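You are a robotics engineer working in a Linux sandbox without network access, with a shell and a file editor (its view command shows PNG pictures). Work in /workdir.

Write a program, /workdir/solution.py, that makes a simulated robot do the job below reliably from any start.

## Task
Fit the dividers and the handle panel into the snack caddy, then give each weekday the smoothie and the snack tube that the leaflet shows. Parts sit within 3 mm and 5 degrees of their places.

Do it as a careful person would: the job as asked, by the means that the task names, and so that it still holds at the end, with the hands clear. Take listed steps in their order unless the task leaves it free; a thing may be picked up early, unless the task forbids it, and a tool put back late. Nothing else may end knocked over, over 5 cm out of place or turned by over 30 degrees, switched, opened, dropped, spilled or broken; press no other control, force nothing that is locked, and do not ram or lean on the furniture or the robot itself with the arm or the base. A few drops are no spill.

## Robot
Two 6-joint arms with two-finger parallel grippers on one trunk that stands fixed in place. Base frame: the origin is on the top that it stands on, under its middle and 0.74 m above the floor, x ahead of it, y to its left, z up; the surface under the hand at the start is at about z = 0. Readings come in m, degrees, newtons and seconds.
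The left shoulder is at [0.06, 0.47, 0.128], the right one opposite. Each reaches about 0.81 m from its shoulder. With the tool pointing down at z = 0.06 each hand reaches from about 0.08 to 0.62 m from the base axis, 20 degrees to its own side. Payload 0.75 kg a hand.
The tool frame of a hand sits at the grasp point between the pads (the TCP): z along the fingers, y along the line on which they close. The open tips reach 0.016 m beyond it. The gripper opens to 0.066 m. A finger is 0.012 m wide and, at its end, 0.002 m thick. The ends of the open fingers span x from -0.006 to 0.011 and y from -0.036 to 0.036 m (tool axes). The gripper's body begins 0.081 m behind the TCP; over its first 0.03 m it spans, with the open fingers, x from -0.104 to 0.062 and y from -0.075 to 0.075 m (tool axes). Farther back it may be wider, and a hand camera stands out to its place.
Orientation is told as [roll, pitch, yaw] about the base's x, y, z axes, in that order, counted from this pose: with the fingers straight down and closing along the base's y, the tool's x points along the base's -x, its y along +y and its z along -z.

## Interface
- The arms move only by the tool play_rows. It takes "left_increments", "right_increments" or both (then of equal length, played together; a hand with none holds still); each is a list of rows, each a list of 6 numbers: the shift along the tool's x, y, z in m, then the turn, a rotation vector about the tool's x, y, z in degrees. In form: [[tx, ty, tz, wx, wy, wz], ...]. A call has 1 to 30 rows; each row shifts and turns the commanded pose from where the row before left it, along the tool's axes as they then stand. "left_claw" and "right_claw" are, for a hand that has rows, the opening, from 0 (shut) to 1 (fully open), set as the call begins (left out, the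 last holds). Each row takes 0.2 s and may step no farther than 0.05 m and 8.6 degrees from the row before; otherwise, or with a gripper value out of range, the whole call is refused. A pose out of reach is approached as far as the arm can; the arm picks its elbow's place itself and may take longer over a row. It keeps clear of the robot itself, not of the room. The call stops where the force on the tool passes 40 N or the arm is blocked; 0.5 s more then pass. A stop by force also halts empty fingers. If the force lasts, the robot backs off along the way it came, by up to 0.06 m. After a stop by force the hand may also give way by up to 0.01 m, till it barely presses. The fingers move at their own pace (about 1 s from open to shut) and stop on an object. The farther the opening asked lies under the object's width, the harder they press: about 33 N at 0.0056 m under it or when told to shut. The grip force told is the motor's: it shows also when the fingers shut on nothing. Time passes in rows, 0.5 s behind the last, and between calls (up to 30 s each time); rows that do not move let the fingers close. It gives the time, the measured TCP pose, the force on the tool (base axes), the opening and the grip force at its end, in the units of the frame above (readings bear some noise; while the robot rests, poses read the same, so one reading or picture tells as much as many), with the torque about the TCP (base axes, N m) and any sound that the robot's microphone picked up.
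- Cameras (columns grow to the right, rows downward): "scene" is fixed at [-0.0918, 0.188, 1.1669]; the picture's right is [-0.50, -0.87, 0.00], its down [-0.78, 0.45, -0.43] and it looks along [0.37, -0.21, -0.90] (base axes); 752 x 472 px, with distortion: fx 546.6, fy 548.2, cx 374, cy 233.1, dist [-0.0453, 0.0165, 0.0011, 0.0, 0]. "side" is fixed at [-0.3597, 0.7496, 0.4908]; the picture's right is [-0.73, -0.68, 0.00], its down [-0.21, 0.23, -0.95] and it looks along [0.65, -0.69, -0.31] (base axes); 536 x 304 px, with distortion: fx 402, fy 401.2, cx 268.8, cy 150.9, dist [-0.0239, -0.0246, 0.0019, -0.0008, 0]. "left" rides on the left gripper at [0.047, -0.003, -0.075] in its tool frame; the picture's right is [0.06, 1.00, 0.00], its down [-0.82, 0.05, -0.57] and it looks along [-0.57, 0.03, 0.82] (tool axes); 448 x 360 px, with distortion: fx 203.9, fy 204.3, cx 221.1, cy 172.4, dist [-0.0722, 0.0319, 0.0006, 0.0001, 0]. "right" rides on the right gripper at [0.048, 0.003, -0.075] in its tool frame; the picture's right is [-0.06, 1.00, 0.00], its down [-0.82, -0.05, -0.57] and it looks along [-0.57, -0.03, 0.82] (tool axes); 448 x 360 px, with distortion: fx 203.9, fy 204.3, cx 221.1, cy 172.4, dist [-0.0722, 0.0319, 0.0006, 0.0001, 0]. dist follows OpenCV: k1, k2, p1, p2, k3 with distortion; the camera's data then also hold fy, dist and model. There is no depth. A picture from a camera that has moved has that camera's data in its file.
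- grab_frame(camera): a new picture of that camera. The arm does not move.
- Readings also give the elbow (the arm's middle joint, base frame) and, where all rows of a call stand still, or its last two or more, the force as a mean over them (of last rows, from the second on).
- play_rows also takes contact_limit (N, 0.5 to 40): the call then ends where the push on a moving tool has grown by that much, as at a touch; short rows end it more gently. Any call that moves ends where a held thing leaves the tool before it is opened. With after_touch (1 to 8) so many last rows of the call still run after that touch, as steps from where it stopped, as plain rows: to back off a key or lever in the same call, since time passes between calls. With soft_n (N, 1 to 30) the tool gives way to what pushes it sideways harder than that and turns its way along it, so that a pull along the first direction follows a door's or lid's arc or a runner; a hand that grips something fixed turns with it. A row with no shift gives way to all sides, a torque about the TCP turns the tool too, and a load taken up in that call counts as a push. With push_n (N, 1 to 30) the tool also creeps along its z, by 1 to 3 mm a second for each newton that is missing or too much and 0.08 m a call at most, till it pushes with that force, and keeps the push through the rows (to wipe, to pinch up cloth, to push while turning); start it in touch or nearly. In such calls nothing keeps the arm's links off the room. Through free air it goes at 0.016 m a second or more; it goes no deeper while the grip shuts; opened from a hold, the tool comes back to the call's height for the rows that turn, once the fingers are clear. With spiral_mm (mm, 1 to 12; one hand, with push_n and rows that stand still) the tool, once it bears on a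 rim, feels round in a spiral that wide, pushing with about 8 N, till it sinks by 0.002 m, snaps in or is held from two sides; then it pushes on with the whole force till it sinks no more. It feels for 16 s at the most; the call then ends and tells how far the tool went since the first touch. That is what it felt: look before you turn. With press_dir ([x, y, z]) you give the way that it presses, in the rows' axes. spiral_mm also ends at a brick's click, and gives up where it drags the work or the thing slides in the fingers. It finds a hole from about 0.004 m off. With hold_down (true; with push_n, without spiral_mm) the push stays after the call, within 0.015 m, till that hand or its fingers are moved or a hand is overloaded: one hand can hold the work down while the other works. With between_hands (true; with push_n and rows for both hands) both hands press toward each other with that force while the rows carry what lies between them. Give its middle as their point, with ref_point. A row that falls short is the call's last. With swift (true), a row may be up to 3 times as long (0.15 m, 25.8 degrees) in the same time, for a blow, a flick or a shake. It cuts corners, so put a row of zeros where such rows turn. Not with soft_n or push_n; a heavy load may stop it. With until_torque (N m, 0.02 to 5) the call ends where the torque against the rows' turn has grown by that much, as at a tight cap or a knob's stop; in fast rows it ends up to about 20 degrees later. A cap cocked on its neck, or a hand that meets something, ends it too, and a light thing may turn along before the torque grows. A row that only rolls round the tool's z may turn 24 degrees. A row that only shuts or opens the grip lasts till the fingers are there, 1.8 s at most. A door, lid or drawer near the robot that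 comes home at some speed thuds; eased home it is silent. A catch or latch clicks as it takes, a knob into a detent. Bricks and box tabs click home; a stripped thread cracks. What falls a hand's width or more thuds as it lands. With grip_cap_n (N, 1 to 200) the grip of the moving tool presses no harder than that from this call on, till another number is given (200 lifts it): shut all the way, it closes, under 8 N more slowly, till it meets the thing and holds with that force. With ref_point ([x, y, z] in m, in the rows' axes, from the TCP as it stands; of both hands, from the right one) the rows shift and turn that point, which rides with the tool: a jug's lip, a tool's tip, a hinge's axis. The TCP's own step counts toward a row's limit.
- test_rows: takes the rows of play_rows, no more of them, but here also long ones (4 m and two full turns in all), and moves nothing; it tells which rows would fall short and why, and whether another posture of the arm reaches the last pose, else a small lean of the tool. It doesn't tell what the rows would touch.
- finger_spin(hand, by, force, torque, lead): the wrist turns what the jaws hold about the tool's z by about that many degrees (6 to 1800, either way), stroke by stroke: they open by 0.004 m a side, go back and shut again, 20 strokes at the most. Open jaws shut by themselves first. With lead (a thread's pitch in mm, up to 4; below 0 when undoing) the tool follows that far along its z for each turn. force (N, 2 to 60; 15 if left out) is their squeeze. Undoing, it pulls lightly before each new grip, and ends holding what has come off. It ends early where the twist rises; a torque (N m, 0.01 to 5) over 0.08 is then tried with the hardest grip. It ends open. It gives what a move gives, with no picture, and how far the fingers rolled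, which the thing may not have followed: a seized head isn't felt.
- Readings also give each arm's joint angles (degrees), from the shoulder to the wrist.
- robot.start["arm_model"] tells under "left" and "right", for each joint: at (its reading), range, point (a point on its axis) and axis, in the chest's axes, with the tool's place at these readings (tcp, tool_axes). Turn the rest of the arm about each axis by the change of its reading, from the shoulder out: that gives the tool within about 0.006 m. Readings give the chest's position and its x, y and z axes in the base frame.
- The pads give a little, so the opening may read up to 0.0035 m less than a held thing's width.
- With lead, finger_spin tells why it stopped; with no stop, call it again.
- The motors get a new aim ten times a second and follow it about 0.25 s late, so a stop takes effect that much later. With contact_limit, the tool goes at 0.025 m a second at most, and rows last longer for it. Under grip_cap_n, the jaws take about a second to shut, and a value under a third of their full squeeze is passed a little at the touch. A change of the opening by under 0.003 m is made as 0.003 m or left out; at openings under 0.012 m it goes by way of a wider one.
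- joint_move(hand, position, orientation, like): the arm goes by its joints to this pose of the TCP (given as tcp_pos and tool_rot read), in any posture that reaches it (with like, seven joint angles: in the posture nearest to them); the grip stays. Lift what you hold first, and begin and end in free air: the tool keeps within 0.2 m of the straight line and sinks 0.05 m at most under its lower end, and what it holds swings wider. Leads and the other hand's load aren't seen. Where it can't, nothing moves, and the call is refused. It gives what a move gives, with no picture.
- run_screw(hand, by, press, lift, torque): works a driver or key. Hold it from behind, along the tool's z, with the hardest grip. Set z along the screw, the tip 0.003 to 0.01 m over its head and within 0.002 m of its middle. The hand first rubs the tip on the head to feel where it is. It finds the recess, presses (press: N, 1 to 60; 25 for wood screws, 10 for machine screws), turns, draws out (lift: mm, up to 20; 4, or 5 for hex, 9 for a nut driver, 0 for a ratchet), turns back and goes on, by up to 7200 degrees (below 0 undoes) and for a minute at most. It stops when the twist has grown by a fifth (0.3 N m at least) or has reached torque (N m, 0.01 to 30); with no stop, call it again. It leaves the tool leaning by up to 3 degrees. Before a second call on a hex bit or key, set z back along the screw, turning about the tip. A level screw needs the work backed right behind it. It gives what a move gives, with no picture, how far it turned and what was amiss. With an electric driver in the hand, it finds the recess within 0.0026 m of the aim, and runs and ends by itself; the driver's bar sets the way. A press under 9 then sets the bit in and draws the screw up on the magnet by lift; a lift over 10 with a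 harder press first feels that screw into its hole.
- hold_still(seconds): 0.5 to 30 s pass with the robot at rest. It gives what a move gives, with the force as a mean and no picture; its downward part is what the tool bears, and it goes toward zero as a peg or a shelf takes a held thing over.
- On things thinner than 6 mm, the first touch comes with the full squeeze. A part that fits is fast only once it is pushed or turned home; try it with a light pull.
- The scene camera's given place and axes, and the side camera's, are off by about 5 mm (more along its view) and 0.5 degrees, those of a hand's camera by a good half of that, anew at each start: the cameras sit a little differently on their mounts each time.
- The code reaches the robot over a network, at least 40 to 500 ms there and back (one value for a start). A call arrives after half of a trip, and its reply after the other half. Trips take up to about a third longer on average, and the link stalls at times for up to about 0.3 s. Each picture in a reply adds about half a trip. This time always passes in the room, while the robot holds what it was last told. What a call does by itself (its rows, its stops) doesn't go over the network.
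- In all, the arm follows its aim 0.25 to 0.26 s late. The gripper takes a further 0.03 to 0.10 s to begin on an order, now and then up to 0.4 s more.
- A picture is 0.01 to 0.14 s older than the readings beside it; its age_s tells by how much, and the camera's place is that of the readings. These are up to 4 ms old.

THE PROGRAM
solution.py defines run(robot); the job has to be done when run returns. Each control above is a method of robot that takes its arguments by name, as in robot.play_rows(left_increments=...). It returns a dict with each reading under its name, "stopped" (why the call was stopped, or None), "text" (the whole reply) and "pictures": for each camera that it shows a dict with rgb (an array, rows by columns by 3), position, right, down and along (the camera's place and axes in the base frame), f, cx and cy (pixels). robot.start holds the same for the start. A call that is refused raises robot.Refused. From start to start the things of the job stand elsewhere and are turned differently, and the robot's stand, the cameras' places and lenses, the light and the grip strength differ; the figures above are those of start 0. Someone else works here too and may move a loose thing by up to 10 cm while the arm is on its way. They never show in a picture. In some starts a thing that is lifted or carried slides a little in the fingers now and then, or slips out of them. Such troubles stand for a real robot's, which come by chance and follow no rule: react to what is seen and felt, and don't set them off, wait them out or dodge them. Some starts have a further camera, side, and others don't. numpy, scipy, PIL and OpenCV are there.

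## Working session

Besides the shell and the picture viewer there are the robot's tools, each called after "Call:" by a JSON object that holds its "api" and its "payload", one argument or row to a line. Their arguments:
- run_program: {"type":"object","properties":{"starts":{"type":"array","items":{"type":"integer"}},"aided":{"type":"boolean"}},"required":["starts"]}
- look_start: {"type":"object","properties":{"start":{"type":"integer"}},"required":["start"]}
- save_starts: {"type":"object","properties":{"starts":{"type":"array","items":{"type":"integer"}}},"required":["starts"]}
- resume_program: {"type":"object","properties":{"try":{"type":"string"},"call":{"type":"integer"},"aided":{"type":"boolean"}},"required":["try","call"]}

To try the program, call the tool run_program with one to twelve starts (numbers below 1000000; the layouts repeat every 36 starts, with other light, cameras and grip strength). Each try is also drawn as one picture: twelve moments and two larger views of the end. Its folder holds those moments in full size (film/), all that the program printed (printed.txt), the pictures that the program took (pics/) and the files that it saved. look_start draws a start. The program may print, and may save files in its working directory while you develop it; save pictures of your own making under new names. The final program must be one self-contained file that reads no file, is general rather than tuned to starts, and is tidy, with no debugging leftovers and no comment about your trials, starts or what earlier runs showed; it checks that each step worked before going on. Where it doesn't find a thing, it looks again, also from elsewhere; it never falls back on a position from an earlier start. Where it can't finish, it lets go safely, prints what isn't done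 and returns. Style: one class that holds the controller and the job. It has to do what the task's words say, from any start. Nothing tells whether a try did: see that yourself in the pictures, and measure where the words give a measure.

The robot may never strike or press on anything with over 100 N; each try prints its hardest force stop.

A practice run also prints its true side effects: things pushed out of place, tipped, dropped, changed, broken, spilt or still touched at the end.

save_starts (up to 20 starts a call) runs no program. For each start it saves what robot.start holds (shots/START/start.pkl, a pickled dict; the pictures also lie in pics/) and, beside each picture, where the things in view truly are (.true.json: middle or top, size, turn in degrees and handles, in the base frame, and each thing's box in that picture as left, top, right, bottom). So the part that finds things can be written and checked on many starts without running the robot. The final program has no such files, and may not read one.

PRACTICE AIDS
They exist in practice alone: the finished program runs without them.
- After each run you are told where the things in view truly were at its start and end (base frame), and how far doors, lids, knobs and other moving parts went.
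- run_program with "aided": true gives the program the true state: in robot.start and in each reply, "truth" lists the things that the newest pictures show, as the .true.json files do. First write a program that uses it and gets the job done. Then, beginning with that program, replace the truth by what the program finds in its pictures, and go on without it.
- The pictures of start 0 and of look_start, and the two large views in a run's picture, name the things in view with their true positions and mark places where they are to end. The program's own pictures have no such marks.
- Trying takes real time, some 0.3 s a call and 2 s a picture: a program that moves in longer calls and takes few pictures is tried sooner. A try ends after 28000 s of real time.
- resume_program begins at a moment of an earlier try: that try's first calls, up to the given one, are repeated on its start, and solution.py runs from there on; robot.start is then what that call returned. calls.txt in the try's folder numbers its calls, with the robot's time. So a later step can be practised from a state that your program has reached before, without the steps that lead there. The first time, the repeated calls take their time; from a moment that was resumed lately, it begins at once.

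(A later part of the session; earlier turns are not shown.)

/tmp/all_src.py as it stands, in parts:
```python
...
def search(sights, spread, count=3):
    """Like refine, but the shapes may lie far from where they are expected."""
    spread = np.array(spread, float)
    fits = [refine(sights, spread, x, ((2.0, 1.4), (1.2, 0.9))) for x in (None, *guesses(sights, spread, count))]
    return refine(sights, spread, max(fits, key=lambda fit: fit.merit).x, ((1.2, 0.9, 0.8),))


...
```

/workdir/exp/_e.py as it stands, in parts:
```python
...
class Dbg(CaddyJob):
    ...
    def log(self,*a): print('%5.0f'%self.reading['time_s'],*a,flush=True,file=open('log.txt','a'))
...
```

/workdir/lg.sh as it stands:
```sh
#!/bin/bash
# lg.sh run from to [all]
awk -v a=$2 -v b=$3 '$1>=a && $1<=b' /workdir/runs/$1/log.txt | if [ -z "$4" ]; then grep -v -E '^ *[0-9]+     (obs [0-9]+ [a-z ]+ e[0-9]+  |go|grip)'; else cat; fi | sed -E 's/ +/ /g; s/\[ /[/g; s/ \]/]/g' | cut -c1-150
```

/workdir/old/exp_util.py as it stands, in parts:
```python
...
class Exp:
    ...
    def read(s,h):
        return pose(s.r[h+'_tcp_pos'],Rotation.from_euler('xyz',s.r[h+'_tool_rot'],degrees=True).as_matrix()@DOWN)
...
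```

View /workdir/runs/023_start52/film.png

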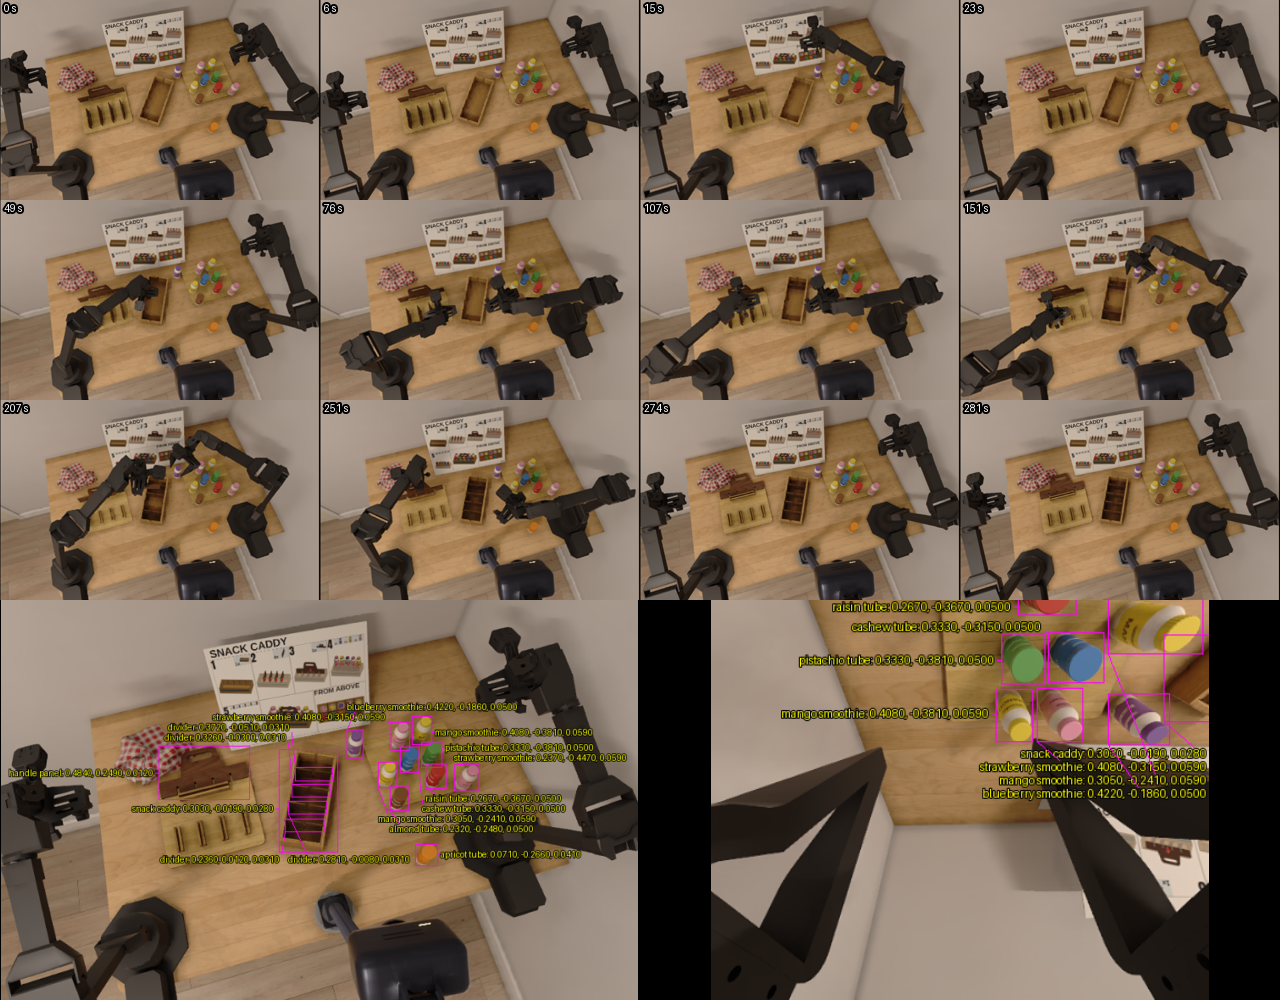

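```bash
cd /workdir && ls runs/023_start52/film/ && tail -22 runs/023_start52/calls.txt | cut -c1-200 && grep -h -B3 "left the tool" runs/0{16,18,19,21,23}_*/log.txt | grep -E "TROUBLE|grip" | cut -c1-110 | head -60; grep -l "left the tool" runs/0{16,18,19,21,23}_*/log.txt
```

```text
00_0s.png
01_6s.png
02_15s.png
03_23s.png
04_49s.png
05_76s.png
06_107s.png
07_151s.png
08_207s.png
09_251s.png
10_274s.png
11_281s.png
155 251.1 s grab_frame
156 253.2 s play_rows
157 254.0 s play_rows
158 255.2 s play_rows
159 256.0 s play_rows
160 256.8 s joint_move
161 262.0 s play_rows
162 267.1 s play_rows
163 267.1 s grab_frame
164 269.4 s play_rows
165 270.2 s play_rows
166 270.4 s grab_frame
167 272.6 s play_rows
168 273.4 s play_rows
169 273.5 s grab_frame
170 275.8 s play_rows
171 276.6 s play_rows
172 276.6 s grab_frame
173 279.0 s play_rows
174 279.8 s play_rows
175 279.9 s grab_frame
176 281.3 s grab_frame
  373     grip right [ 0 14] -> 0.0274 12.1
  375 TROUBLE RuntimeError('the right arm has stopped: stopped in row 5 (right hand): the held thing left the 
  657     grip right [ 0 14] -> 0.0383 12.3
  661 TROUBLE RuntimeError('the right arm has stopped: stopped in row 4 (right hand): the held thing left the 
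  580     grip right [ 0 14] -> 0.0378 12.8
  591 TROUBLE RuntimeError('the right arm has stopped: stopped in row 9 (right hand): the held thing left the 
  620     grip right [ 0 14] -> 0.0381 12.4
  631 TROUBLE RuntimeError('the right arm has stopped: stopped in row 14 (right hand): the held thing left the
  536     grip right [ 0 14] -> 0.0361 12.1
  539 TROUBLE RuntimeError('the right arm has stopped: stopped in row 5 (right hand): the held thing left the 
  775     grip right [ 0 14] -> 0.0383 11.8
  780 TROUBLE RuntimeError('the right arm has stopped: stopped in row 12 (right hand): the held thing left the
  770     grip right [ 0 14] -> 0.0378 12.9
  775 TROUBLE RuntimeError('the right arm has stopped: stopped in row 7 (right hand): the held thing left the 
  299     grip right [ 0 14] -> 0.027 12.4
  301 TROUBLE RuntimeError('the right arm has stopped: stopped in row 5 (right hand): the held thing left the 
  690     grip right [ 0 14] -> 0.0349 12.1
  701 TROUBLE RuntimeError('the right arm has stopped: stopped in row 10 (right hand): the held thing left the
  762     grip left [ 0 14] -> 0.0384 13.1
  767 TROUBLE RuntimeError('the left arm has stopped: stopped in row 5 (left hand): the held thing left the to
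  540     grip right [ 0 14] -> 0.0359 12.8
  544 TROUBLE RuntimeError('the right arm has stopped: stopped in row 6 (right hand): the held thing left the 
  253 TROUBLE RuntimeError('the left arm has stopped: stopped in row 4 (left hand): the held thing left the to
  337     grip right [ 0 14] -> 0.0274 14.2
  339 TROUBLE RuntimeError('the right arm has stopped: stopped in row 5 (right hand): the held thing left the 
  381     grip right [ 0 14] -> 0.0274 14.9
  383 TROUBLE RuntimeError('the right arm has stopped: stopped in row 5 (right hand): the held thing left the 
runs/016_start0/log.txt
runs/016_start1/log.txt
runs/016_start34/log.txt
runs/018_start32/log.txt
runs/019_start42/log.txt
runs/019_start60/log.txt
runs/021_start39/log.txt
runs/021_start54/log.txt
runs/023_start52/log.txt
runs/023_start53/log.txt
```

```bash
cd /workdir && sed -n 13,80p exp/dbg.py | cut -c1-260; cat src/20_models.py
```

```text
class Dbg(CaddyJob):
    n=0;truth=None;calls=0
    def log(self,*a): print('%5.0f'%self.reading['time_s'],*a,flush=True,file=open('log.txt','a'))
    def state(self): return dict(state={k:v for k,v in self.__dict__.items() if k not in('robot','reading','truth')},reading={k:v for k,v in self.reading.items() if k not in('pictures',)})
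    def snap(self,name):
        r=self.robot.grab_frame(camera=name);self.truth=r.get('truth')
        class R:
            def grab_frame(s,camera): return r
        robot,self.robot=self.robot,R()
        c=super().snap(name);self.robot=robot
        self.n+=1;c.n=self.n
        pic=dict(r['pictures'][name]);pic['rgb']=cv2.imencode('.png',pic['rgb'])[1]
        pickle.dump(dict(pic=pic,name=name,truth=self.truth,**self.state()),open('s%03d.pkl'%self.n,'wb'))
        return c
    def observe(self,camera,shape,where,cover=None,needed=GOOD_SCORE):
        before=inv(self.frame(camera.name))@where(self.x)
        global search
        real,got=search,[]
        def spy(*a,**k): got.append(real(*a,**k));return got[-1]
        search=spy
        try: fit=super().observe(camera,shape,where,cover,needed)
        finally: search=real
        after=inv(self.frame(camera.name))@where(self.x)
        d=untwist(inv(before)@after)
        self.log('    obs',camera.n,camera.name[:5],'e%d'%len(shape.edges),'%s %.2f/%d'%('' if fit else 'FAILED',got[0].score,got[0].support),_mm(d[:3]),d[3:].round(1))
        return fit
    def follow(self,hand,way,*a,**k):
        T=forward(self.arms[hand].chain,way[-1]);e=self.joints(hand)-self.arms[hand].q
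        try: super().follow(hand,way,*a,**k)
        finally:
            N=forward(self.arms[hand].chain,self.arms[hand].q+e)
            self.log('    go',hand,len(way),(T[:3,3]*1e3).round(0),'miss',_mm(N[:3,3]-T[:3,3]),untwist(inv(T)@N)[3:].round(1),'F',self.reading[hand+'_wrist_force'],'ADRIFT' if self.arms[hand].adrift else '','o%.1f'%(self.opening(hand)*1e3))
    def grip(self,hand,*a,**k):
        w=super().grip(hand,*a,**k);self.log('    grip',hand,np.round(a,4),'->',w,self.reading[hand+'_grip_force']);return w
    def find(self,name,camera):
        r=super().find(name,camera);self.log('  find',name,camera.n,r,_mm(self.x[SLOT[name]][:2]),self.x[SLOT[name]][2].round(1));return r
    def survey(self,camera):
        old=[(i.on,i.T) for i in self.items];r=super().survey(camera)
        self.log('  survey',camera.n,camera.name[:5],*['%s%s:%s'%(i.name[:3],'/%.0f/'%tilt(i.T) if tilt(i.T)%90>0.1 else '_' if tilt(i.T)>45 else '!' if i.on=='caddy' else '','%.0f'%(apart(i.T,T)*1e3) if on else 'new%s'%(i.T[:2,3]*1e3).round(0)) for i,(on,T) i
    def heights(self,part,seat):
        h=super().heights(part,seat);d=untwist(inv(self.frame('caddy')@seat)@self.place(part))
        self.log('  heights',_mm(h),'off',_mm(d[:2]),d[3:].round(1));return h
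    def put_back(self,hand): self.log('PUTBACK');print('%.0f put back'%self.reading['time_s']);return super().put_back(hand)
    def watch(self,hands,*a):
        r=super().watch(hands,*a);t=self.focus
        if hasattr(t,'cell'):
            P=inv(self.cell_pose(t))@self.place(t);self.log('  foot',_mm(P[:3,3]),'tilt %.1f'%tilt(P))
        return r
    def confirm(self,*a):
        super().confirm(*a);self.log('  confirmed')
    def strip_contrast(self,*a):
        r=super().strip_contrast(*a);self.log('  strip',a[1],r);return r
    def read_plan(self,camera):
        r=super().read_plan(camera);self.log('  plan',r and [k[:3] for k in r]);return r
    def choose_move(self):
        item,m=super().choose_move()
        self.log('MOVE',*((item.name,m[0].hand,m[0].grip.lean,'gaps',_mm([m[0].gap,m[1].gap]),'cell' if m[2].role=='cell' else (_mm(m[2].T[:2,3]),round(tilt(m[2].T)))) if item else ('none',)));return item,m
    def drag(self,hand,grip,goal):
        self.log('DRAG',hand,_mm((goal-self.home)[:2]),(goal-self.home)[2]);super().drag(hand,grip,goal);self.log('  dragged, off',_mm((self.x[SLOT['caddy']]-goal)[:2]),(self.x[SLOT['caddy']]-goal)[2].round(1))
    def pick_plate(self,part,grip): self.log('PICK',part.name,round(180-tilt(grip)));return super().pick_plate(part,grip)
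    def seat_plate(self,part,seat): self.log('SEAT',_mm(seat[0,3]));return super().seat_plate(part,seat)
    def persist(self,step,tries):
        def logged():
            self.log('STEP',step.__name__,'cpu %.0f'%time.process_time());pickle.dump(self.state(),open('at_%s.pkl'%step.__name__,'wb'))
            try: return step()
            except Exception as e:
                self.log('TROUBLE',repr(e)[:200]);print('%.0f'%self.reading['time_s'],re.sub(r'the (\w+) arm has stopped: stopped in|; the commanded.*','',str(e))[:100]);raise
        return super().persist(logged,tries)


# ---------------------------------------------------------------- the things of the job
# The caddy's axes: x along it from Monday to Friday, y from the weekday strip to the back, z up from its foot.

LENGTH, WIDTH, RIM, FLOOR, WALL, PAD = 0.132, 0.058, 0.0555, 0.0065, 0.006, 0.003
DEPTH = RIM - FLOOR
GROOVES = (-0.075, -0.025, 0.025, 0.075)
STRIP = (0.019, 0.041)
BOARD_TOP = 0.009
DIVIDER = Record(length=0.0515, height=0.049, thickness=0.004)
PANEL = Record(length=0.125, height=0.125, thickness=0.006)
RACK_PLACES = [flat_pose(0, y, 0, BOARD_TOP) for y in (-0.09, -0.03, 0.03, 0.09)] + [flat_pose(0.115, 0, 90, BOARD_TOP)]
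TABLE, BOARD, RACK = ((-0.4, 0.4), (-0.6, 0.6)), ((-0.11, 0.11), (-0.131, 0.131)), ((-0.07, 0.141), (-0.131, 0.131))
SHEET, PLAN, SHEET_POSE = (-0.21, 0.21, 0, 0.301), (0.0576, 0.193, 0.0343, 0.0935), pose((0, 0, 0.009), rot("x", -30.4))
CELLS = [(x, y) for y in (0.026, -0.026) for x in (0, -0.05, 0.05, -0.1, 0.1)]
SEATS = [flat_pose(x, 0, 90, FLOOR) for x in GROOVES] + [flat_pose(0, 0, 0, FLOOR)]


@lru_cache(None)
def caddy_shape():
    shape = new_shape()
    add_block(shape, (-LENGTH, LENGTH), (-WIDTH, WIDTH), (0, FLOOR))
    top = RIM - 0.0005
    for turn in (0, 90, 180, 270):
        half, depth, grooves, gap = (WIDTH, LENGTH, (0.0,), 0.0034) if turn % 180 else (LENGTH, WIDTH, GROOVES, 0.0025)
        face, end = depth - WALL - PAD, half - WALL - PAD
        side = new_shape()
        add_block(side, (-half, half), (depth - WALL, depth), (0, top))
        add_edge(side, (-half, depth, top), (half, depth, top), weight=0.7)
        add_edge(side, (-half, depth, 0), (half, depth, 0), weight=0.5)
        add_edge(side, (half, depth, 0), (half, depth, top), weight=0.7)
        add_edge(side, (end, face, FLOOR), (end, face, top), weight=0.3)
        marks = [-end] + [g + s * gap for g in grooves for s in (-1, 1)] + [end]
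        for a, b in zip(marks[::2], marks[1::2]):
            add_block(side, (a, b), (face, depth - WALL), (0, top))
            add_edge(side, (a + 0.001, face, top), (b - 0.001, face, top), darker=(0, -1, 0))
            add_edge(side, (a, face, FLOOR), (b, face, FLOOR), weight=0.3)
        for g in grooves:
            for s in (-1, 1):
                add_edge(side, (g + s * gap, face, FLOOR), (g + s * gap, face, top), darker=(-s, 0, 0), weight=1.5)
        add_shape(shape, side, flat_pose(0, 0, turn))
    for z, inward in zip(STRIP, (1, -1)):
        add_edge(shape, (-0.125, -WIDTH - 0.0003, z), (0.125, -WIDTH - 0.0003, z), darker=(0, 0, inward), weight=0.5)
    return shape


def plate_shape(half_outlines, thickness, half_solids):
    """A plate in the x-z plane, mirrored about x = 0; the figures are millimetres."""
    shape = new_shape()
    faces = (-thickness / 2, thickness / 2)
    for half in half_outlines:
        ring = np.array(half + [(-x, z) for x, z in half[::-1]]) / 1000
        for (x0, z0), (x1, z1) in zip(ring, np.roll(ring, -1, 0)):
            add_edge(shape, (x0, faces[0], z0), (x0, faces[1], z0))
            for y in faces:
                add_edge(shape, (x0, y, z0), (x1, y, z1))
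    for corners in half_solids:
        for side in (-1, 1):
            add_solid(shape, [(side * x / 1000, y, z / 1000) for x, z in corners for y in faces])
    return shape


@lru_cache(None)
def divider_shape():
    return plate_shape([[(49.5, 0), (51.5, 2), (51.5, 49), (5.5, 49), (3.7, 47), (3.7, 24.5)]], DIVIDER.thickness,
                       [[(3.7, 0), (49.5, 0), (51.5, 2), (51.5, 49), (5.5, 49), (3.7, 47)],
                        [(-5, 0), (5, 0), (5, 24.5), (-5, 24.5)]])


@lru_cache(None)
def panel_shape():
    notches = [corner for x in (25, 75) for corner in ((x - 2.6, 0), (x - 2.6, 25), (x + 2.6, 25), (x + 2.6, 0))]
    outline = notches + [(123, 0), (125, 2), (125, 47), (123, 49), (62, 49), (50, 115), (40, 125)]
    feet = [[(a, 0), (b, 0), (b, 26), (a, 26)] for a, b in ((-22.4, 22.4), (27.6, 72.4))]
    shape = plate_shape([outline, [(29, 89), (36, 96), (36, 104), (29, 111)]], PANEL.thickness, feet + [
        [(77.6, 0), (123, 0), (125, 2), (125, 47), (123, 49), (77.6, 49)], [(-1, 25), (80, 25), (80, 49), (-1, 49)],
        [(-1, 48), (62, 48), (54.7, 89), (-1, 89)], [(36, 88), (54.7, 88), (50, 115), (36, 115)],
        [(-1, 111), (50.7, 111), (50, 115), (40, 125), (-1, 125)]])
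    face = list(product(np.arange(-5, 6) * 0.01, (-PANEL.thickness / 2, PANEL.thickness / 2), np.arange(5, 9) * 0.01))
    shape.points = np.vstack([edge_points(shape), face])
    return shape


@lru_cache(None)
def slab_shape(xs, ys, top, weight=1.0):
    """A board or the table, known by the edges of its top."""
    shape = new_shape()
    corners = [(xs[0], ys[0], top), (xs[1], ys[0], top), (xs[1], ys[1], top), (xs[0], ys[1], top)]
    for a, b in zip(corners, corners[1:] + corners[:1]):
        add_edge(shape, a, b, weight=weight)
    return shape


@lru_cache(None)
def rack_shape():
    """The board with the rails between which the dividers and the panel stand."""
    shape = add_shape(new_shape(), slab_shape(*RACK, BOARD_TOP, 0.3), np.eye(4))
    for index, place in enumerate(RACK_PLACES):
        length, gap, height = (0.036, 0.0025, 0.011) if index < 4 else (0.072, 0.0035, 0.018)
        rails = new_shape()
        for side in (-1, 1):
            add_block(rails, (-length, length), (side * gap, side * (gap + 0.006)), (0, height), margin=0.0005)
        add_shape(shape, rails, place)
    return shape


@lru_cache(None)
def leaflet_shape():
    sheet = new_shape()
    for (x0, x1, z0, z1), inward, weight in ((SHEET, -1, 1), (PLAN, 1, 2)):
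        corners = np.array([(x0, 0, z0), (x1, 0, z0), (x1, 0, z1), (x0, 0, z1)])
        for a, b in zip(corners, np.roll(corners, -1, 0)):
            add_edge(sheet, a, b, inward * (corners.mean(0) - (a + b) / 2), weight)
    add_block(sheet, SHEET[:2], (0.001, 0.004), SHEET[2:])
    return add_shape(new_shape(), sheet, SHEET_POSE)


def plan_points(x, y):
    """Where the leaflet's picture from above shows the point (x, y) of the caddy."""
    scale = (PLAN[1] - PLAN[0]) / (2 * LENGTH)
    return apply(SHEET_POSE, np.stack([np.mean(PLAN[:2]) + scale * x, 0 * x, np.mean(PLAN[2:]) + scale * y], -1))


# ---------------------------------------------------------------- the robot
# Sections of a finger: z, its two x, and its two y counted from the pad.

FULL_OPENING, TIP, FOOT, MAST, PADS = 0.066, 0.016, 0.1, 0.045, pose((0.0025, 0, 0.007))
FINGER = ((TIP, -0.003, 0.009, 0.0, 0.0015), (-0.025, -0.018, 0.021, 0.004, 0.024),
          (-0.04, -0.026, 0.029, 0.005, 0.026), (-0.065, -0.022, 0.025, 0.006, 0.026))
GRIPPER_BLOCKS = (((-0.03, 0.03), (-0.075, 0.075), (-0.09, -0.063)), ((-0.112, -0.03), (-0.03, 0.03), (-0.125, -0.081)),
                  ((-0.04, 0.04), (-0.04, 0.04), (-0.23, -0.09)), ((0.03, 0.062), (-0.012, 0.012), (-0.087, -0.064)))
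GRIPPER_CORNERS = np.array([(x, y, z) for xs, ys, zs in GRIPPER_BLOCKS for x in xs for y in ys for z in zs])


@lru_cache(None)
def gripper_shape(millimetres, body=True, margin=0.0):
    """The fingers at an opening, with or without the gripper's body."""
    shape, gap = new_shape(), millimetres / 2000
    for side in (-1, 1):
        for sections in (FINGER[:2], FINGER[1:]):
            add_solid(shape, [(x, side * (gap + y), z) for z, x0, x1, y0, y1 in sections
                              for x in (x0, x1) for y in (y0, y1)], margin)
    for block in GRIPPER_BLOCKS if body else ():
        add_block(shape, *block, margin)
    return shape


def finger_edges(opening):
    """The edges by which a hand's camera knows its own fingers."""
    shape = new_shape()
    for side in (-1, 1):
        near, far = (0.00836, side * (opening / 2 + 0.0002), 0.0158), (-0.0017, side * (opening / 2 + 0.0002), 0.0158)
        add_edge(shape, near, far, darker=(0, side, 0), weight=3)
        add_edge(shape, far, (-0.02374, side * (opening / 2 + 0.00628), -0.045), darker=(0, side, 0))
        add_edge(shape, np.add(near, (0, side * 0.0004, 0)), (0.01348, side * (opening / 2 + 0.01478), -0.012),
                 darker=(0, 0, -1))
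    return shape


def arm_shape(chain, q, opening):
    """A whole arm with its foot, a little thicker than it is."""
    elbow, wrist, T = links(chain, q)
    shape = add_shape(new_shape(), gripper_shape(round(opening * 1000), margin=0.005), T)
    box = np.array([(x, y, z) for x in (-1, 1) for y in (-1, 1) for z in (-1, 1)]) @ rot("z", q[0]).T
    for a, b, half in ((chain.shoulder * [1, 1, 0.4], chain.shoulder, 0.065), (chain.shoulder, elbow, 0.05),
                       (elbow, wrist, 0.04)):
        add_solid(shape, np.vstack([a + half * box, b + half * box]))
    return shape


def wall_grips():
    """Tool poses, in the caddy's axes, that pinch one of its walls; the better ones first."""
    middle = WIDTH - (WALL + PAD) / 2
    spots = [(x, side * middle, 0) for x in (0, -0.05, 0.05, -0.1, 0.1) for side in (-1, 1)]
    spots += [(side * (LENGTH - WIDTH + middle), y, 90) for y in (-0.026, 0.026) for side in (-1, 1)]
    return [tool_pose((x, y, RIM - 0.008), yaw + flip, lean) for lean in (0, 15, 30, 45) for x, y, yaw in spots
            for flip in (0, 180)]


def plate_grips(size):
    """Tool poses, in a plate's axes, that pinch it by its faces."""
    spot, leans = ((0, 0, size.height - 0.008), (0, 10, 20, 30)) if size is PANEL else ((-0.012, 0, size.height - 0.02), (10, 20, 30))
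    return [tool_pose(spot, 0, lean) @ pose((0, 0, -0.6 * TIP)) for lean in leans]


def gripper_gap(T, opening, obstacles):
    """How far the gripper at the pose T stays from the obstacles' points, from their two walls and from the table."""
    local = (obstacles.points - T[:3, 3]) @ T[:3, :3]
    local = local[(abs(local - (-0.025, 0, -0.107)) < (0.11, 0.1, 0.145)).all(1)]
    solids = gripper_shape(round(opening * 1000)).solids
    gaps = [(local @ planes[:, :3].T + planes[:, 3]).max(1).min() for planes in solids] if len(local) else []
    x, y, z = apply(T, GRIPPER_CORNERS).T
    return min(0.022, obstacles.far_wall - x.max(), y.min() - obstacles.right_wall, z.min() - BOARD_TOP, *gaps)
```

```bash
cd /workdir && cat > t51.py <<'E'
import glob,re,sys,numpy as np
# corrections of the held thing seen at first look after a carry
for f in sorted(glob.glob('runs/0[12][0-9]_*/log.txt')):
    run=f.split('/')[1]
    if run[:3] not in ('016','018','019','021','023'): continue
    L=open(f).read().splitlines();out=[];held=None;n=0;cum=np.zeros(6)
    for l in L:
        m=re.search(r'grip (\w+) +\[ *0 +(\d+)\] -> ([\d.]+)',l)
        if m and float(m[3])>0.002 and not 0.007<float(m[3])<0.012:
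            held='D' if float(m[3])<0.004 else 'P' if float(m[3])<0.007 else 'i';cum=np.zeros(6);t0=int(l.split()[0]);continue
        if held and ('grip' in l or 'left the tool' in l):
            if 'left the tool' in l: out.append(held+':OUT@%d'%(int(l.split()[0])-t0))
            elif abs(cum[2])>3.5 or abs(cum[4])>4 or abs(cum[0])>4: out.append('%s:x%.0f z%.0f r%.0f'%(held,cum[0],cum[2],cum[4]))
            held=None;continue
        m=re.search(r'obs \d+ (\w+) +e(\d+) +(FAILED)? ?([\d.]+)/(\d+) \[(.*?)\] \[(.*?)\]',l)
        if held and m and int(m[2])<110:
            cum+=np.array([float(v) for v in (m[6]+' '+m[7]).split()])
    print(run[:3],run[9:],'; '.join(out))
E
python3 t51.py
```

```text
016 0 D:x-2 z-1 r4; i:OUT@2; i:x-7 z1 r4; i:OUT@4
016 1 D:x-4 z-1 r-1; D:x-0 z1 r4; i:OUT@11; i:OUT@11
016 13 i:x-2 z-4 r1
016 22 D:x-4 z-1 r4; i:x-8 z2 r6
016 34 i:x-6 z-6 r2; i:OUT@3; i:x-5 z1 r4; i:OUT@5
016 7 
018 10 D:x4 z0 r-1
018 14 
018 21 D:x-2 z-3 r4; i:x-4 z2 r2
018 22 
018 32 i:OUT@5
018 35 D:x6 z-6 r0
019 39 
019 42 i:OUT@2; i:x1 z-5 r-1
019 45 i:x-9 z-2 r6; i:x-5 z1 r3
019 59 D:x8 z-3 r-2; D:x-3 z-5 r5; i:x-6 z-2 r4; i:x-4 z0 r3
019 60 D:x-5 z-2 r4; i:x2 z-5 r-1; i:x-5 z2 r3; i:x-9 z-2 r7; i:OUT@11
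019 63 D:x-7 z6 r0; D:x-2 z4 r0
021 39 D:x-7 z-11 r21; i:OUT@5
021 41 D:x-5 z-1 r0
021 45 
021 47 
021 54 D:x-0 z6 r-8; i:x4 z-0 r-2; i:OUT@4; i:x-5 z1 r3; i:x26 z-10 r-4
021 60 D:x-5 z1 r2; D:x-8 z-7 r17; D:x-2 z-0 r5; i:x3 z-4 r-4
021 62 i:x3 z4 r-1
021 65 D:x-6 z4 r-0
023 40 
023 44 i:x6 z0 r-4
023 48 
023 51 
023 52 D:x-0 z-2 r4; P:OUT@10
023 53 D:x-1 z6 r-3; D:x-1 z-5 r4; i:OUT@2; i:OUT@2
023 55 
023 56 i:x4 z2 r2
```

```bash
cd /workdir && cat t41.py | head -20; python3 - <<'E'
import pickle,cv2,numpy as np
ims=[]
for r,n in (('023_start44',97),('023_start44',100)):
    s=pickle.load(open(f'runs/{r}/s{n:03d}.pkl','rb'));ims.append(cv2.imdecode(s['pic']['rgb'],1)[...,::-1])
cv2.imwrite('v/a.png',np.hstack(ims))
E
./lg.sh 023_start44 540 600 all | head -30; cat src/10_vision.py
```

```text
exec(open("dev.py").read())
run=sys.argv[1];name=sys.argv[2]
for n in map(int,sys.argv[3:]):
    j,cam,tr=snapshot(run,n)
    if name=='focus':
        th=j.focus;shape=th.shape
        if th.size in (SMOOTHIE,TUBE): shape=round_shape(th.size,apply(inv(j.place(th)),cam.T[:3,3]))
        where=lambda x:j.place(th,x);cover=j.cover(cam,th)
    else:
        j.doubt(name,(0.001,0.001,0.5));shape,cover=j.assembly(name,cam);where=lambda x:j.frame(name,x)
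    self=j;camera=cam
    seen=lambda x: inv(self.frame(camera.name,x))@where(x)
    expected = seen(self.x)
    H = jacobian(lambda x: untwist(inv(expected) @ seen(x)), self.x, SCALE) / SCALE
    prior = H @ self.cov @ H.T
    wide = 2 * prior + np.diag((2 * MODEL_ERROR) ** 2)
    shrink = np.minimum(1, np.repeat([0.018, 5.0], 3) / np.sqrt(np.diag(wide)))
    root = np.linalg.cholesky(wide * np.outer(shrink, shrink))
    s=make_sight(camera, shape, lambda z: expected @ twist(root @ z), cover)
    fit = search([s], np.ones(6))
 542 go right 22 [397. 36. 255.] miss [-1.8 0.7 -1.3] [0.2 0.1 -0.2] F [-7.0, -8.3, -4.9] o27.1
 542 obs 130 right e324 FAILED 0.00/0 [0. 0. 0.] [0. 0. 0.]
 542 find caddy 130 False [310.6 -4.2] 10.0
 542 TROUBLE RuntimeError('the caddy is not where it was')
 544 grip left [0.07] -> 0.066 0.1
 545 grip right [0 14] -> 0.0271 12.6
 550 go right 22 [300. -470. 300.] miss [-0.6 1.2 0.7] [0.2 0. -0.5] F [4.0, 1.2, 2.3] o27.1
 550 obs 131 scene e324 0.74/293 [0.4 -0.2 -0.] [-0. -0. -0.]
 550 find caddy 131 True [310.6 -4.2] 10.0
 550 STEP fill cpu 89
 550 survey 132 scene blu:0 str_:0 apr:0 pis:0 cas:0 rai:0 alm:0 unknown []
 550 MOVE mango smoothie right 30 gaps [22. 16.3] (array([170., 80.]), 0)
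 564 go right 28 [170. 79. 134.] miss [0.5 -0.9 -3.6] [0.1 0.9 0.2] F [0.4, 0.4, 0.9] o27.1
 564 obs 133 right e104 0.54/71 [6.4 -0.1 0.5] [-0. -3.6 0.]
 566 go right 1 [170. 79. 123.] miss [-0.6 2.5 2.3] [-0.3 -0.7 0.2] F [-1.2, -7.4, -3.4] o27.1
 566 go right 1 [170. 79. 123.] miss [-0.7 -0.3 -0.3] [-0.2 0.2 0.2] F [0.1, 4.3, -0.6] o27.1
 568 go right 6 [170. 79. 102.] miss [1.2 1.5 3.6] [0. -0.5 -0.1] F [0.5, 0.8, 5.3] o27.1
 570 grip right [0.04 14.] -> 0.0451 0.0
 572 go right 6 [170. 80. 153.] miss [1.5 2.3 3.2] [0.2 -0.6 0.3] F [-0.4, 0.8, -2.5] o45.1
 572 MOVE apricot tube right 20 gaps [22. 13.4] cell
 587 go right 65 [71. -291. 145.] miss [1.3 -1.3 -0.6] [0. -0. 0.2] F [1.1, 0.4, 2.4] o54.1
 587 survey 134 right str_:8 apr:7 alm:7 unknown []
 587 obs 134 right e54 0.61/47 [-0.7 1.1 1.4] [-0.5 -0.2 0.]
 590 go right 2 [74. -293. 116.] miss [-0.3 0.8 0.] [0.3 -0.1 -0.1] F [0.1, 0.9, 2.0] o54.1
 590 obs 135 right e54 0.64/57 [-0.3 -1. -0.] [-0.4 -0. 0.]
 591 go right 1 [74. -293. 110.] miss [1.1 -0.5 -0.9] [0.1 -0.2 0.] F [0.0, 2.2, 1.7] o54.1
 592 go right 3 [74. -293. 86.] miss [0.8 -0.2 -0.2] [0.1 -0.1 0.] F [0.1, 1.4, 1.8] o54.1
 594 grip right [0 14] -> 0.0361 11.9
 596 go right 4 [75. -293. 115.] miss [-0.4 2.5 1.4] [-0.2 0.6 0.5] F [-0.8, -0.3, -4.2] o36.1


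# ---------------------------------------------------------------- cameras

CELL = 0.0025


def make_camera(picture):
    """A picture with its lens and its pose T (x right, y down, z along the view).
    Its channels are brightness, red against green and green against blue, all logarithmic."""
    u, _, vt = np.linalg.svd(np.array([picture["right"], picture["down"], picture["along"]]).T)
    rgb = np.ascontiguousarray(picture["rgb"])
    log = np.log(rgb.astype(np.float32) + 14)
    tint = np.dstack([log[..., 0] - log[..., 1], log[..., 1] - log[..., 2]])
    return Record(rgb=rgb, size=np.array(rgb.shape[1::-1]), T=pose(picture["position"], u @ vt), maps={},
                  K=np.array([[picture["f"], 0, picture["cx"]], [0, picture.get("fy", picture["f"]), picture["cy"]],
                              [0, 0, 1.0]]), dist=np.array(picture.get("dist", np.zeros(5)), float),
                  channels=np.dstack([cv2.GaussianBlur(log.mean(2), (0, 0), 0.5),
                                      1.2 * cv2.GaussianBlur(tint, (0, 0), 0.9)]))


def to_pixels(camera, local):
    """Pixels of points in the camera's axes; points far outside the view stay outside it."""
    z = np.maximum(local[..., 2], 1e-4)
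    x, y = local[..., 0] / z, local[..., 1] / z
    r2 = np.minimum(x * x + y * y, 3.0)
    k1, k2, p1, p2, k3 = camera.dist
    gain = 1 + r2 * (k1 + r2 * (k2 + r2 * k3))
    xc, yc = np.clip(x, -2, 2), np.clip(y, -2, 2)
    u = x * gain + 2 * p1 * xc * yc + p2 * (r2 + 2 * xc * xc)
    v = y * gain + p1 * (r2 + 2 * yc * yc) + 2 * p2 * xc * yc
    return np.stack([camera.K[0, 0] * u + camera.K[0, 2], camera.K[1, 1] * v + camera.K[1, 2]], -1)


def project(camera, points):
    return to_pixels(camera, apply(inv(camera.T), points))


def in_picture(camera, pixels, border=3):
    return (pixels > border).all(-1) & (pixels < camera.size - 1 - border).all(-1)


def sight_lines(camera, pixels):
    """The rays through the pixels, in the camera's axes and a metre deep."""
    flat = cv2.undistortPoints(np.asarray(pixels, float).reshape(-1, 1, 2), camera.K, camera.dist)[:, 0]
    return np.c_[flat, np.ones(len(flat))]


def on_level(camera, pixels, z):
    """Where the rays through the pixels meet the height z."""
    rays = sight_lines(camera, pixels) @ camera.T[:3, :3].T
    return camera.T[:3, 3] + rays * ((z - camera.T[2, 3]) / rays[:, 2:])


def depth_map(camera, cover):
    """For each pixel, how deep in the picture the cover begins."""
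    pixels = np.dstack(np.meshgrid(*(np.arange(1.5, count, 4) for count in camera.size)))
    depths = 3 * clear_share(cover, np.zeros(3), 3 * sight_lines(camera, pixels)).reshape(pixels.shape[:2])
    return cv2.resize(np.float32(depths), camera.rgb.shape[1::-1], interpolation=cv2.INTER_NEAREST)


def top_view(camera, level, cover=None):
    """A grid of places at the height level, the picture's channels there, and which of them it shows."""
    grid = np.dstack([*np.meshgrid(np.arange(-0.25, 0.85, CELL), np.arange(-0.8, 0.8, CELL), indexing="ij")])
    grid = np.dstack([grid, np.full(grid.shape[:2], level)])
    local = apply(inv(camera.T), grid)
    pixels = to_pixels(camera, local)
    shown = in_picture(camera, pixels) & (local[..., 2] > 0.02)
    if cover:
        coarse = local[2::4, 2::4]
        covered = hidden(cover, np.zeros(3), coarse.reshape(-1, 3)).reshape(coarse.shape[:2])
        shown &= cv2.resize(covered.astype(np.uint8), shown.shape[::-1]) == 0
    return grid, pick(camera.channels, pixels), shown


def pick(image, pixels):
    """The image's values at a grid of pixels."""
    return cv2.remap(image, pixels.astype(np.float32), None, cv2.INTER_LINEAR, borderMode=cv2.BORDER_REPLICATE)


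# ---------------------------------------------------------------- shapes
# A shape has edges to look for (ends, the way to the darker side if known, weight)
# and convex solids (sets of planes) that hide what lies behind them.

def new_shape():
    return Record(edges=np.zeros((0, 10)), solids=[], points=None)


def add_edge(shape, a, b, darker=(0, 0, 0), weight=1.0):
    shape.edges = np.vstack([shape.edges, np.r_[a, b, darker, weight]])


def add_solid(shape, corners, margin=-0.0002):
    planes = np.unique(np.round(ConvexHull(corners).equations, 7), axis=0)
    planes[:, 3] -= margin
    shape.solids.append(planes)


def add_block(shape, xs, ys, zs, margin=-0.0002):
    add_solid(shape, [(x, y, z) for x in xs for y in ys for z in zs], margin)


def add_shape(shape, other, T, edges=True):
    if edges:
        e = other.edges
        moved = np.c_[apply(T, e[:, :3]), apply(T, e[:, 3:6]), e[:, 6:9] @ T[:3, :3].T, e[:, 9]]
        shape.edges = np.vstack([shape.edges, moved])
    back = inv(T)
    shape.solids += [planes @ back for planes in other.solids]
    return shape


def ring(radius, z, count=16):
    angles = np.linspace(0, 2 * np.pi, count, endpoint=False)
    return np.c_[radius * np.cos(angles), radius * np.sin(angles), np.full(count, z)]


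def edge_points(shape):
    if shape.points is None:
        points = np.vstack([np.linspace(e[:3], e[3:6], int(np.linalg.norm(e[3:6] - e[:3]) / 0.006) + 2) for e in shape.edges])
        shape.points = points[np.unique(np.round(points / 0.002), axis=0, return_index=True)[1]]
    return shape.points


def clear_share(shape, eye, points):
    """How much of the way from the eye to each point lies before the first of the shape's solids."""
    shares = np.ones(len(points))
    for planes in shape.solids:
        slope = planes[:, :3] @ (points - eye).T
        slope[slope == 0] = 1e-12
        t = -(planes[:, :3] @ eye + planes[:, 3])[:, None] / slope
        entry = np.where(slope < 0, t, 0).max(0)
        shares = np.where(entry < np.minimum(np.where(slope > 0, t, 1).min(0), shares), entry, shares)
    return shares


def hidden(shape, eye, points):
    return clear_share(shape, eye, points) < 1


# ---------------------------------------------------------------- edge fitting

DIRECTIONS = 8
FAIR_STEP = 0.035


def colour_steps(camera, pixels, normals, polarity, reach):
    """Offsets along the normals of the five strongest colour steps, and their strengths from 0 to 1."""
    if not len(pixels):
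        return np.zeros((0, 5)), np.zeros((0, 5))
    s = np.arange(-reach - 1.5, reach + 1.6, 0.5)
    along = normals[:, ::-1] * [1, -1]
    profile = sum(pick(camera.channels, (pixels + shift * along)[:, None] + s[:, None] * normals[:, None])
                  for shift in (-1.5, -0.5, 0.5, 1.5)) / 4
    slope = (profile[:, 4:] + profile[:, 3:-1] - profile[:, 1:-3] - profile[:, :-4]) / 3
    size = np.linalg.norm(slope, axis=2)
    left, mid, right = size[:, :-2], size[:, 1:-1], size[:, 2:]
    offsets = s[3:-3] + 0.25 * (right - left) / np.maximum(2 * mid - left - right, 1e-6)
    strength = mid ** 2 / (mid ** 2 + FAIR_STEP ** 2) * ((mid >= left) & (mid > right))
    strength *= np.where(slope[:, 1:-1, 0] * polarity[:, None] > 0.3 * mid, 0.1, 1.0)
    best = np.argsort(-strength, axis=1)[:, :5]
    return np.take_along_axis(offsets, best, 1), np.take_along_axis(strength, best, 1)


def edge_field(channels):
    """Strength and direction of the colour steps in an image."""
    gx, gy = (cv2.Sobel(channels, -1, *order, scale=1 / 8) for order in ((1, 0), (0, 1)))
    xx, xy, yy = (cv2.GaussianBlur((a * b).sum(2), (0, 0), 0.8) for a, b in ((gx, gx), (gx, gy), (gy, gy)))
    power = np.hypot(2 * xy, xx - yy)
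    return power / (power + 1.5 * FAIR_STEP ** 2), 0.5 * np.arctan2(2 * xy, xx - yy)


def edge_nearness(field, angle, blur):
    """How much more edge with its normal at that angle lies near each pixel than round about."""
    aligned = np.cos(field[1] - np.float32(angle))
    for _ in range(4):
        aligned *= aligned
    aligned *= field[0]
    return cv2.GaussianBlur(aligned, (0, 0), blur) - 0.5 * cv2.GaussianBlur(aligned, (0, 0), 3 * blur)


def nearness_maps(camera, blur):
    if blur not in camera.maps:
        field = camera.maps.get("field") or camera.maps.setdefault("field", edge_field(camera.channels))
        camera.maps[blur] = np.array([np.pad(edge_nearness(field, k * np.pi / DIRECTIONS, blur)[1:-1, 1:-1], 1)
                                      for k in range(DIRECTIONS)])
    return camera.maps[blur]


def make_sight(camera, shape, place, cover=None):
    """One shape in one picture. place(x) is its pose in the camera's axes for the unknowns x;
    cover holds what else may hide it, in the camera's axes."""
    return Record(camera=camera, shape=shape, place=place, cover=cover)


def sample_edges(sight, x, spacing=4.0):
    """Spreads points over the edges that the camera sees; edges that fall on one line share its weight."""
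    camera, T, edges = sight.camera, sight.place(x), sight.shape.edges
    ends = np.clip(to_pixels(camera, apply(T, edges[:, :6].reshape(-1, 2, 3))), -600, 1200)
    counts = np.clip(np.linalg.norm(ends[:, 0] - ends[:, 1], axis=1) / spacing + 0.6, 0, 120).astype(int)
    index = np.repeat(np.arange(len(edges)), counts)
    share = (np.arange(len(index)) - np.repeat(np.cumsum(counts) - counts, counts) + 0.5) / counts[index]
    e = edges[index]
    points = e[:, :3] + share[:, None] * (e[:, 3:6] - e[:, :3])
    local = apply(T, points)
    pixels = to_pixels(camera, local)
    keep = (local[:, 2] > 0.02) & in_picture(camera, pixels)
    if sight.cover:
        keep[keep] = ~hidden(sight.cover, np.zeros(3), local[keep])
    keep[keep] = ~hidden(sight.shape, inv(T)[:3, 3], points[keep])
    sight.points, sight.pixels, e = points[keep], pixels[keep], e[keep]
    along = to_pixels(camera, apply(T, sight.points + 1e-3 * (e[:, 3:6] - e[:, :3]))) - sight.pixels
    sight.normals = along[:, ::-1] * [-1, 1] / np.maximum(np.linalg.norm(along, axis=1), 1e-9)[:, None]
    darker = to_pixels(camera, apply(T, sight.points + 1e-4 * e[:, 6:9])) - sight.pixels
    sight.polarity = np.sign((darker * sight.normals).sum(1)) * e[:, 6:9].any(1)
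    sight.weights = e[:, 9] / KDTree(sight.pixels).query_ball_point(sight.pixels, 0.45 * spacing, return_length=True)


def point_shifts(sights, x):
    return np.vstack([to_pixels(s.camera, apply(s.place(x), s.points)) - s.pixels for s in sights])


def refine(sights, spread, x=None, stages=((3.0, 2.0, 1.4), (1.4, 1.0, 0.8, 0.8))):
    """Moves the unknowns x, which scatter by spread round zero, till the shapes lie on the pictures' edges.
    Gives x, its covariance, the matched share of the edges (score) and their amount (support)."""
    spread = np.array(spread, float)
    x = np.zeros(len(spread)) if x is None else x
    for widths in stages:
        for s in sights:
            sample_edges(s, x)
        steps = [colour_steps(s.camera, s.pixels, s.normals, s.polarity, np.ceil(2.5 * widths[0])) for s in sights]
        offsets, strengths = (np.vstack(column) for column in zip(*steps))
        normals, weights = np.vstack([s.normals for s in sights]), np.concatenate([s.weights for s in sights])
        slopes = np.einsum("nak,na->nk", jacobian(lambda v: point_shifts(sights, v), x, spread), normals)
        for width in widths:
            across = (point_shifts(sights, x) * normals).sum(1)
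            z, step = x / spread, np.zeros(len(x))
            for _ in range(4):
                miss = offsets - (across + slopes @ step)[:, None]
                like = strengths * np.exp(-0.5 * (miss / width) ** 2)
                match = like.max(1)
                like *= (weights / (like.sum(1) + 0.25))[:, None] / width ** 2
                info = (slopes.T * like.sum(1)) @ slopes + np.eye(len(x))
                step += np.linalg.solve(info, slopes.T @ (like * miss).sum(1) - z - step)
            x = x + step * spread
    support = float(match @ weights)
    score = support / max(weights.sum(), 1e-9)
    return Record(x=x, cov=np.linalg.inv(info) * np.outer(spread, spread), score=score, support=support,
                  merit=support * score - ((x / spread) ** 2).sum())


def guesses(sights, spread, count):
    """The most promising, mutually different values of the unknowns within about two spreads."""
    rng, size = np.random.default_rng(0), len(spread)
    parts = []
    for s in sights:
        sample_edges(s, np.zeros(size), spacing=7.0)
        angles = np.arctan2(s.normals[:, 1], s.normals[:, 0])
        slopes = jacobian(lambda v: point_shifts([s], v), np.zeros(size), spread).astype(np.float32)
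        parts.append((s, np.round(angles / np.pi * DIRECTIONS).astype(int) % DIRECTIONS, slopes))
    stacked = np.vstack([slopes.reshape(-1, size) for _, _, slopes in parts])
    if not len(stacked):
        return [np.zeros(size)]
    metric = 2 * stacked.T @ stacked / len(stacked)

    def value(z, blur):
        total = -0.075 * (z ** 2).sum(1)
        for s, directions, slopes in parts:
            u, v = (np.clip(s.pixels[:, k].astype(np.float32) + 0.5 + z @ slopes[:, k].T, 0, s.camera.size[k] - 1)
                    .astype(np.int32) for k in (0, 1))
            total = total + nearness_maps(s.camera, blur)[directions, v, u] @ s.weights * blur
        return total

    def distinct(z, values, number, apart):
        chosen, order = [], np.argsort(-values)[:1500]
        while len(order) and len(chosen) < number:
            chosen.append(order[0])
            d = z[order] - z[order[0]]
            order = order[((d @ metric) * d).sum(1) > apart ** 2]
        return z[chosen]

    z = rng.normal(size=(int(np.clip(25 * np.trace(metric), 600, 8000)), size)).astype(np.float32)
    z = distinct(z, value(z, 3.0), 20, 5.0)
    for blur, reach in ((3.0, 3.5), (3.0, 2.5), (1.4, 2.0), (1.4, 1.5), (1.4, 1.0)):
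        root = np.linalg.cholesky(np.linalg.inv(metric * size / reach ** 2 / 1.5 + 3 * np.eye(size)))
        tries = (z[:, None] + rng.normal(size=(len(z), 50, size)) @ root.T).astype(np.float32)
        tries[:, 0] = z
        values = value(tries.reshape(-1, size), blur).reshape(len(z), -1)
        z = tries[np.arange(len(z)), values.argmax(1)]
    return list(distinct(z, values.max(1), count, 3.0) * spread)


def search(sights, spread, count=3):
    """Like refine, but the shapes may lie far from where they are expected."""
    spread = np.array(spread, float)
    fits = [refine(sights, spread, x, ((2.0, 1.4), (1.2, 0.9))) for x in (None, *guesses(sights, spread, count))]
    return refine(sights, spread, max(fits, key=lambda fit: fit.merit).x, ((1.2, 0.9, 0.8),))


def likely_places(camera, shape, level, cover, room, turns=360, count=8):
    """Places (x, y, yaw) at which a picture has a shape's square-set edges of the height level,
    anywhere that room(points) is above zero."""
    grid, channels, shown = top_view(camera, level, cover)
    shown &= room(grid.reshape(-1, 3)).reshape(shown.shape) > 0
    power, angle = edge_field(channels)
    lines = [e for e in shape.edges if max(abs(e[2] - level), abs(e[5] - level)) < 0.002]
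    rim, peaks, places = 76, [], []
    for yaw in np.arange(0, 90, 3.0):
        maps = [edge_nearness((power * shown, angle), np.radians(90 * k - yaw), 1.4) for k in (0, 1)]
        for quarter in range(turns // 90):
            R, total = rot("z", yaw + 90 * quarter), np.zeros(np.subtract(shown.shape, 2 * rim), np.float32)
            for e in lines:
                run = e[3:6] - e[:3]
                steps, nearness = int(np.linalg.norm(run) / 0.012), maps[(quarter + (abs(run[1]) > abs(run[0]))) % 2]
                for k in range(steps):
                    i, j = np.round((R @ (e[:3] + run * (k + 0.5) / steps))[:2] / CELL).astype(int) + rim
                    total += nearness[i:i + total.shape[0], j:j + total.shape[1]]
            for _ in range(2):
                i, j = np.unravel_index(total.argmax(), total.shape)
                peaks.append((total[i, j], *grid[i + rim, j + rim, :2], yaw + 90 * quarter))
                cv2.circle(total, (int(j), int(i)), 8, -1.0, -1)
    for _, x, y, yaw in sorted(peaks, reverse=True):
        if all(np.hypot(x - a, y - b) > 0.012 or abs(wrap(yaw - c, turns)) > 8 for a, b, c in places):
            places.append((x, y, yaw))
    return places[:count]


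def fit_place(camera, shape, place, spread, cover):
    """Fits a shape that stands on the table near the place (x, y, yaw)."""
    sight = make_sight(camera, shape, lambda v: inv(camera.T) @ flat_pose(*v[:3] + place, v[3]), cover)
    fit = search([sight], (*spread, 0.006), 2)
    fit.place = fit.x[:3] + place
    return fit
```

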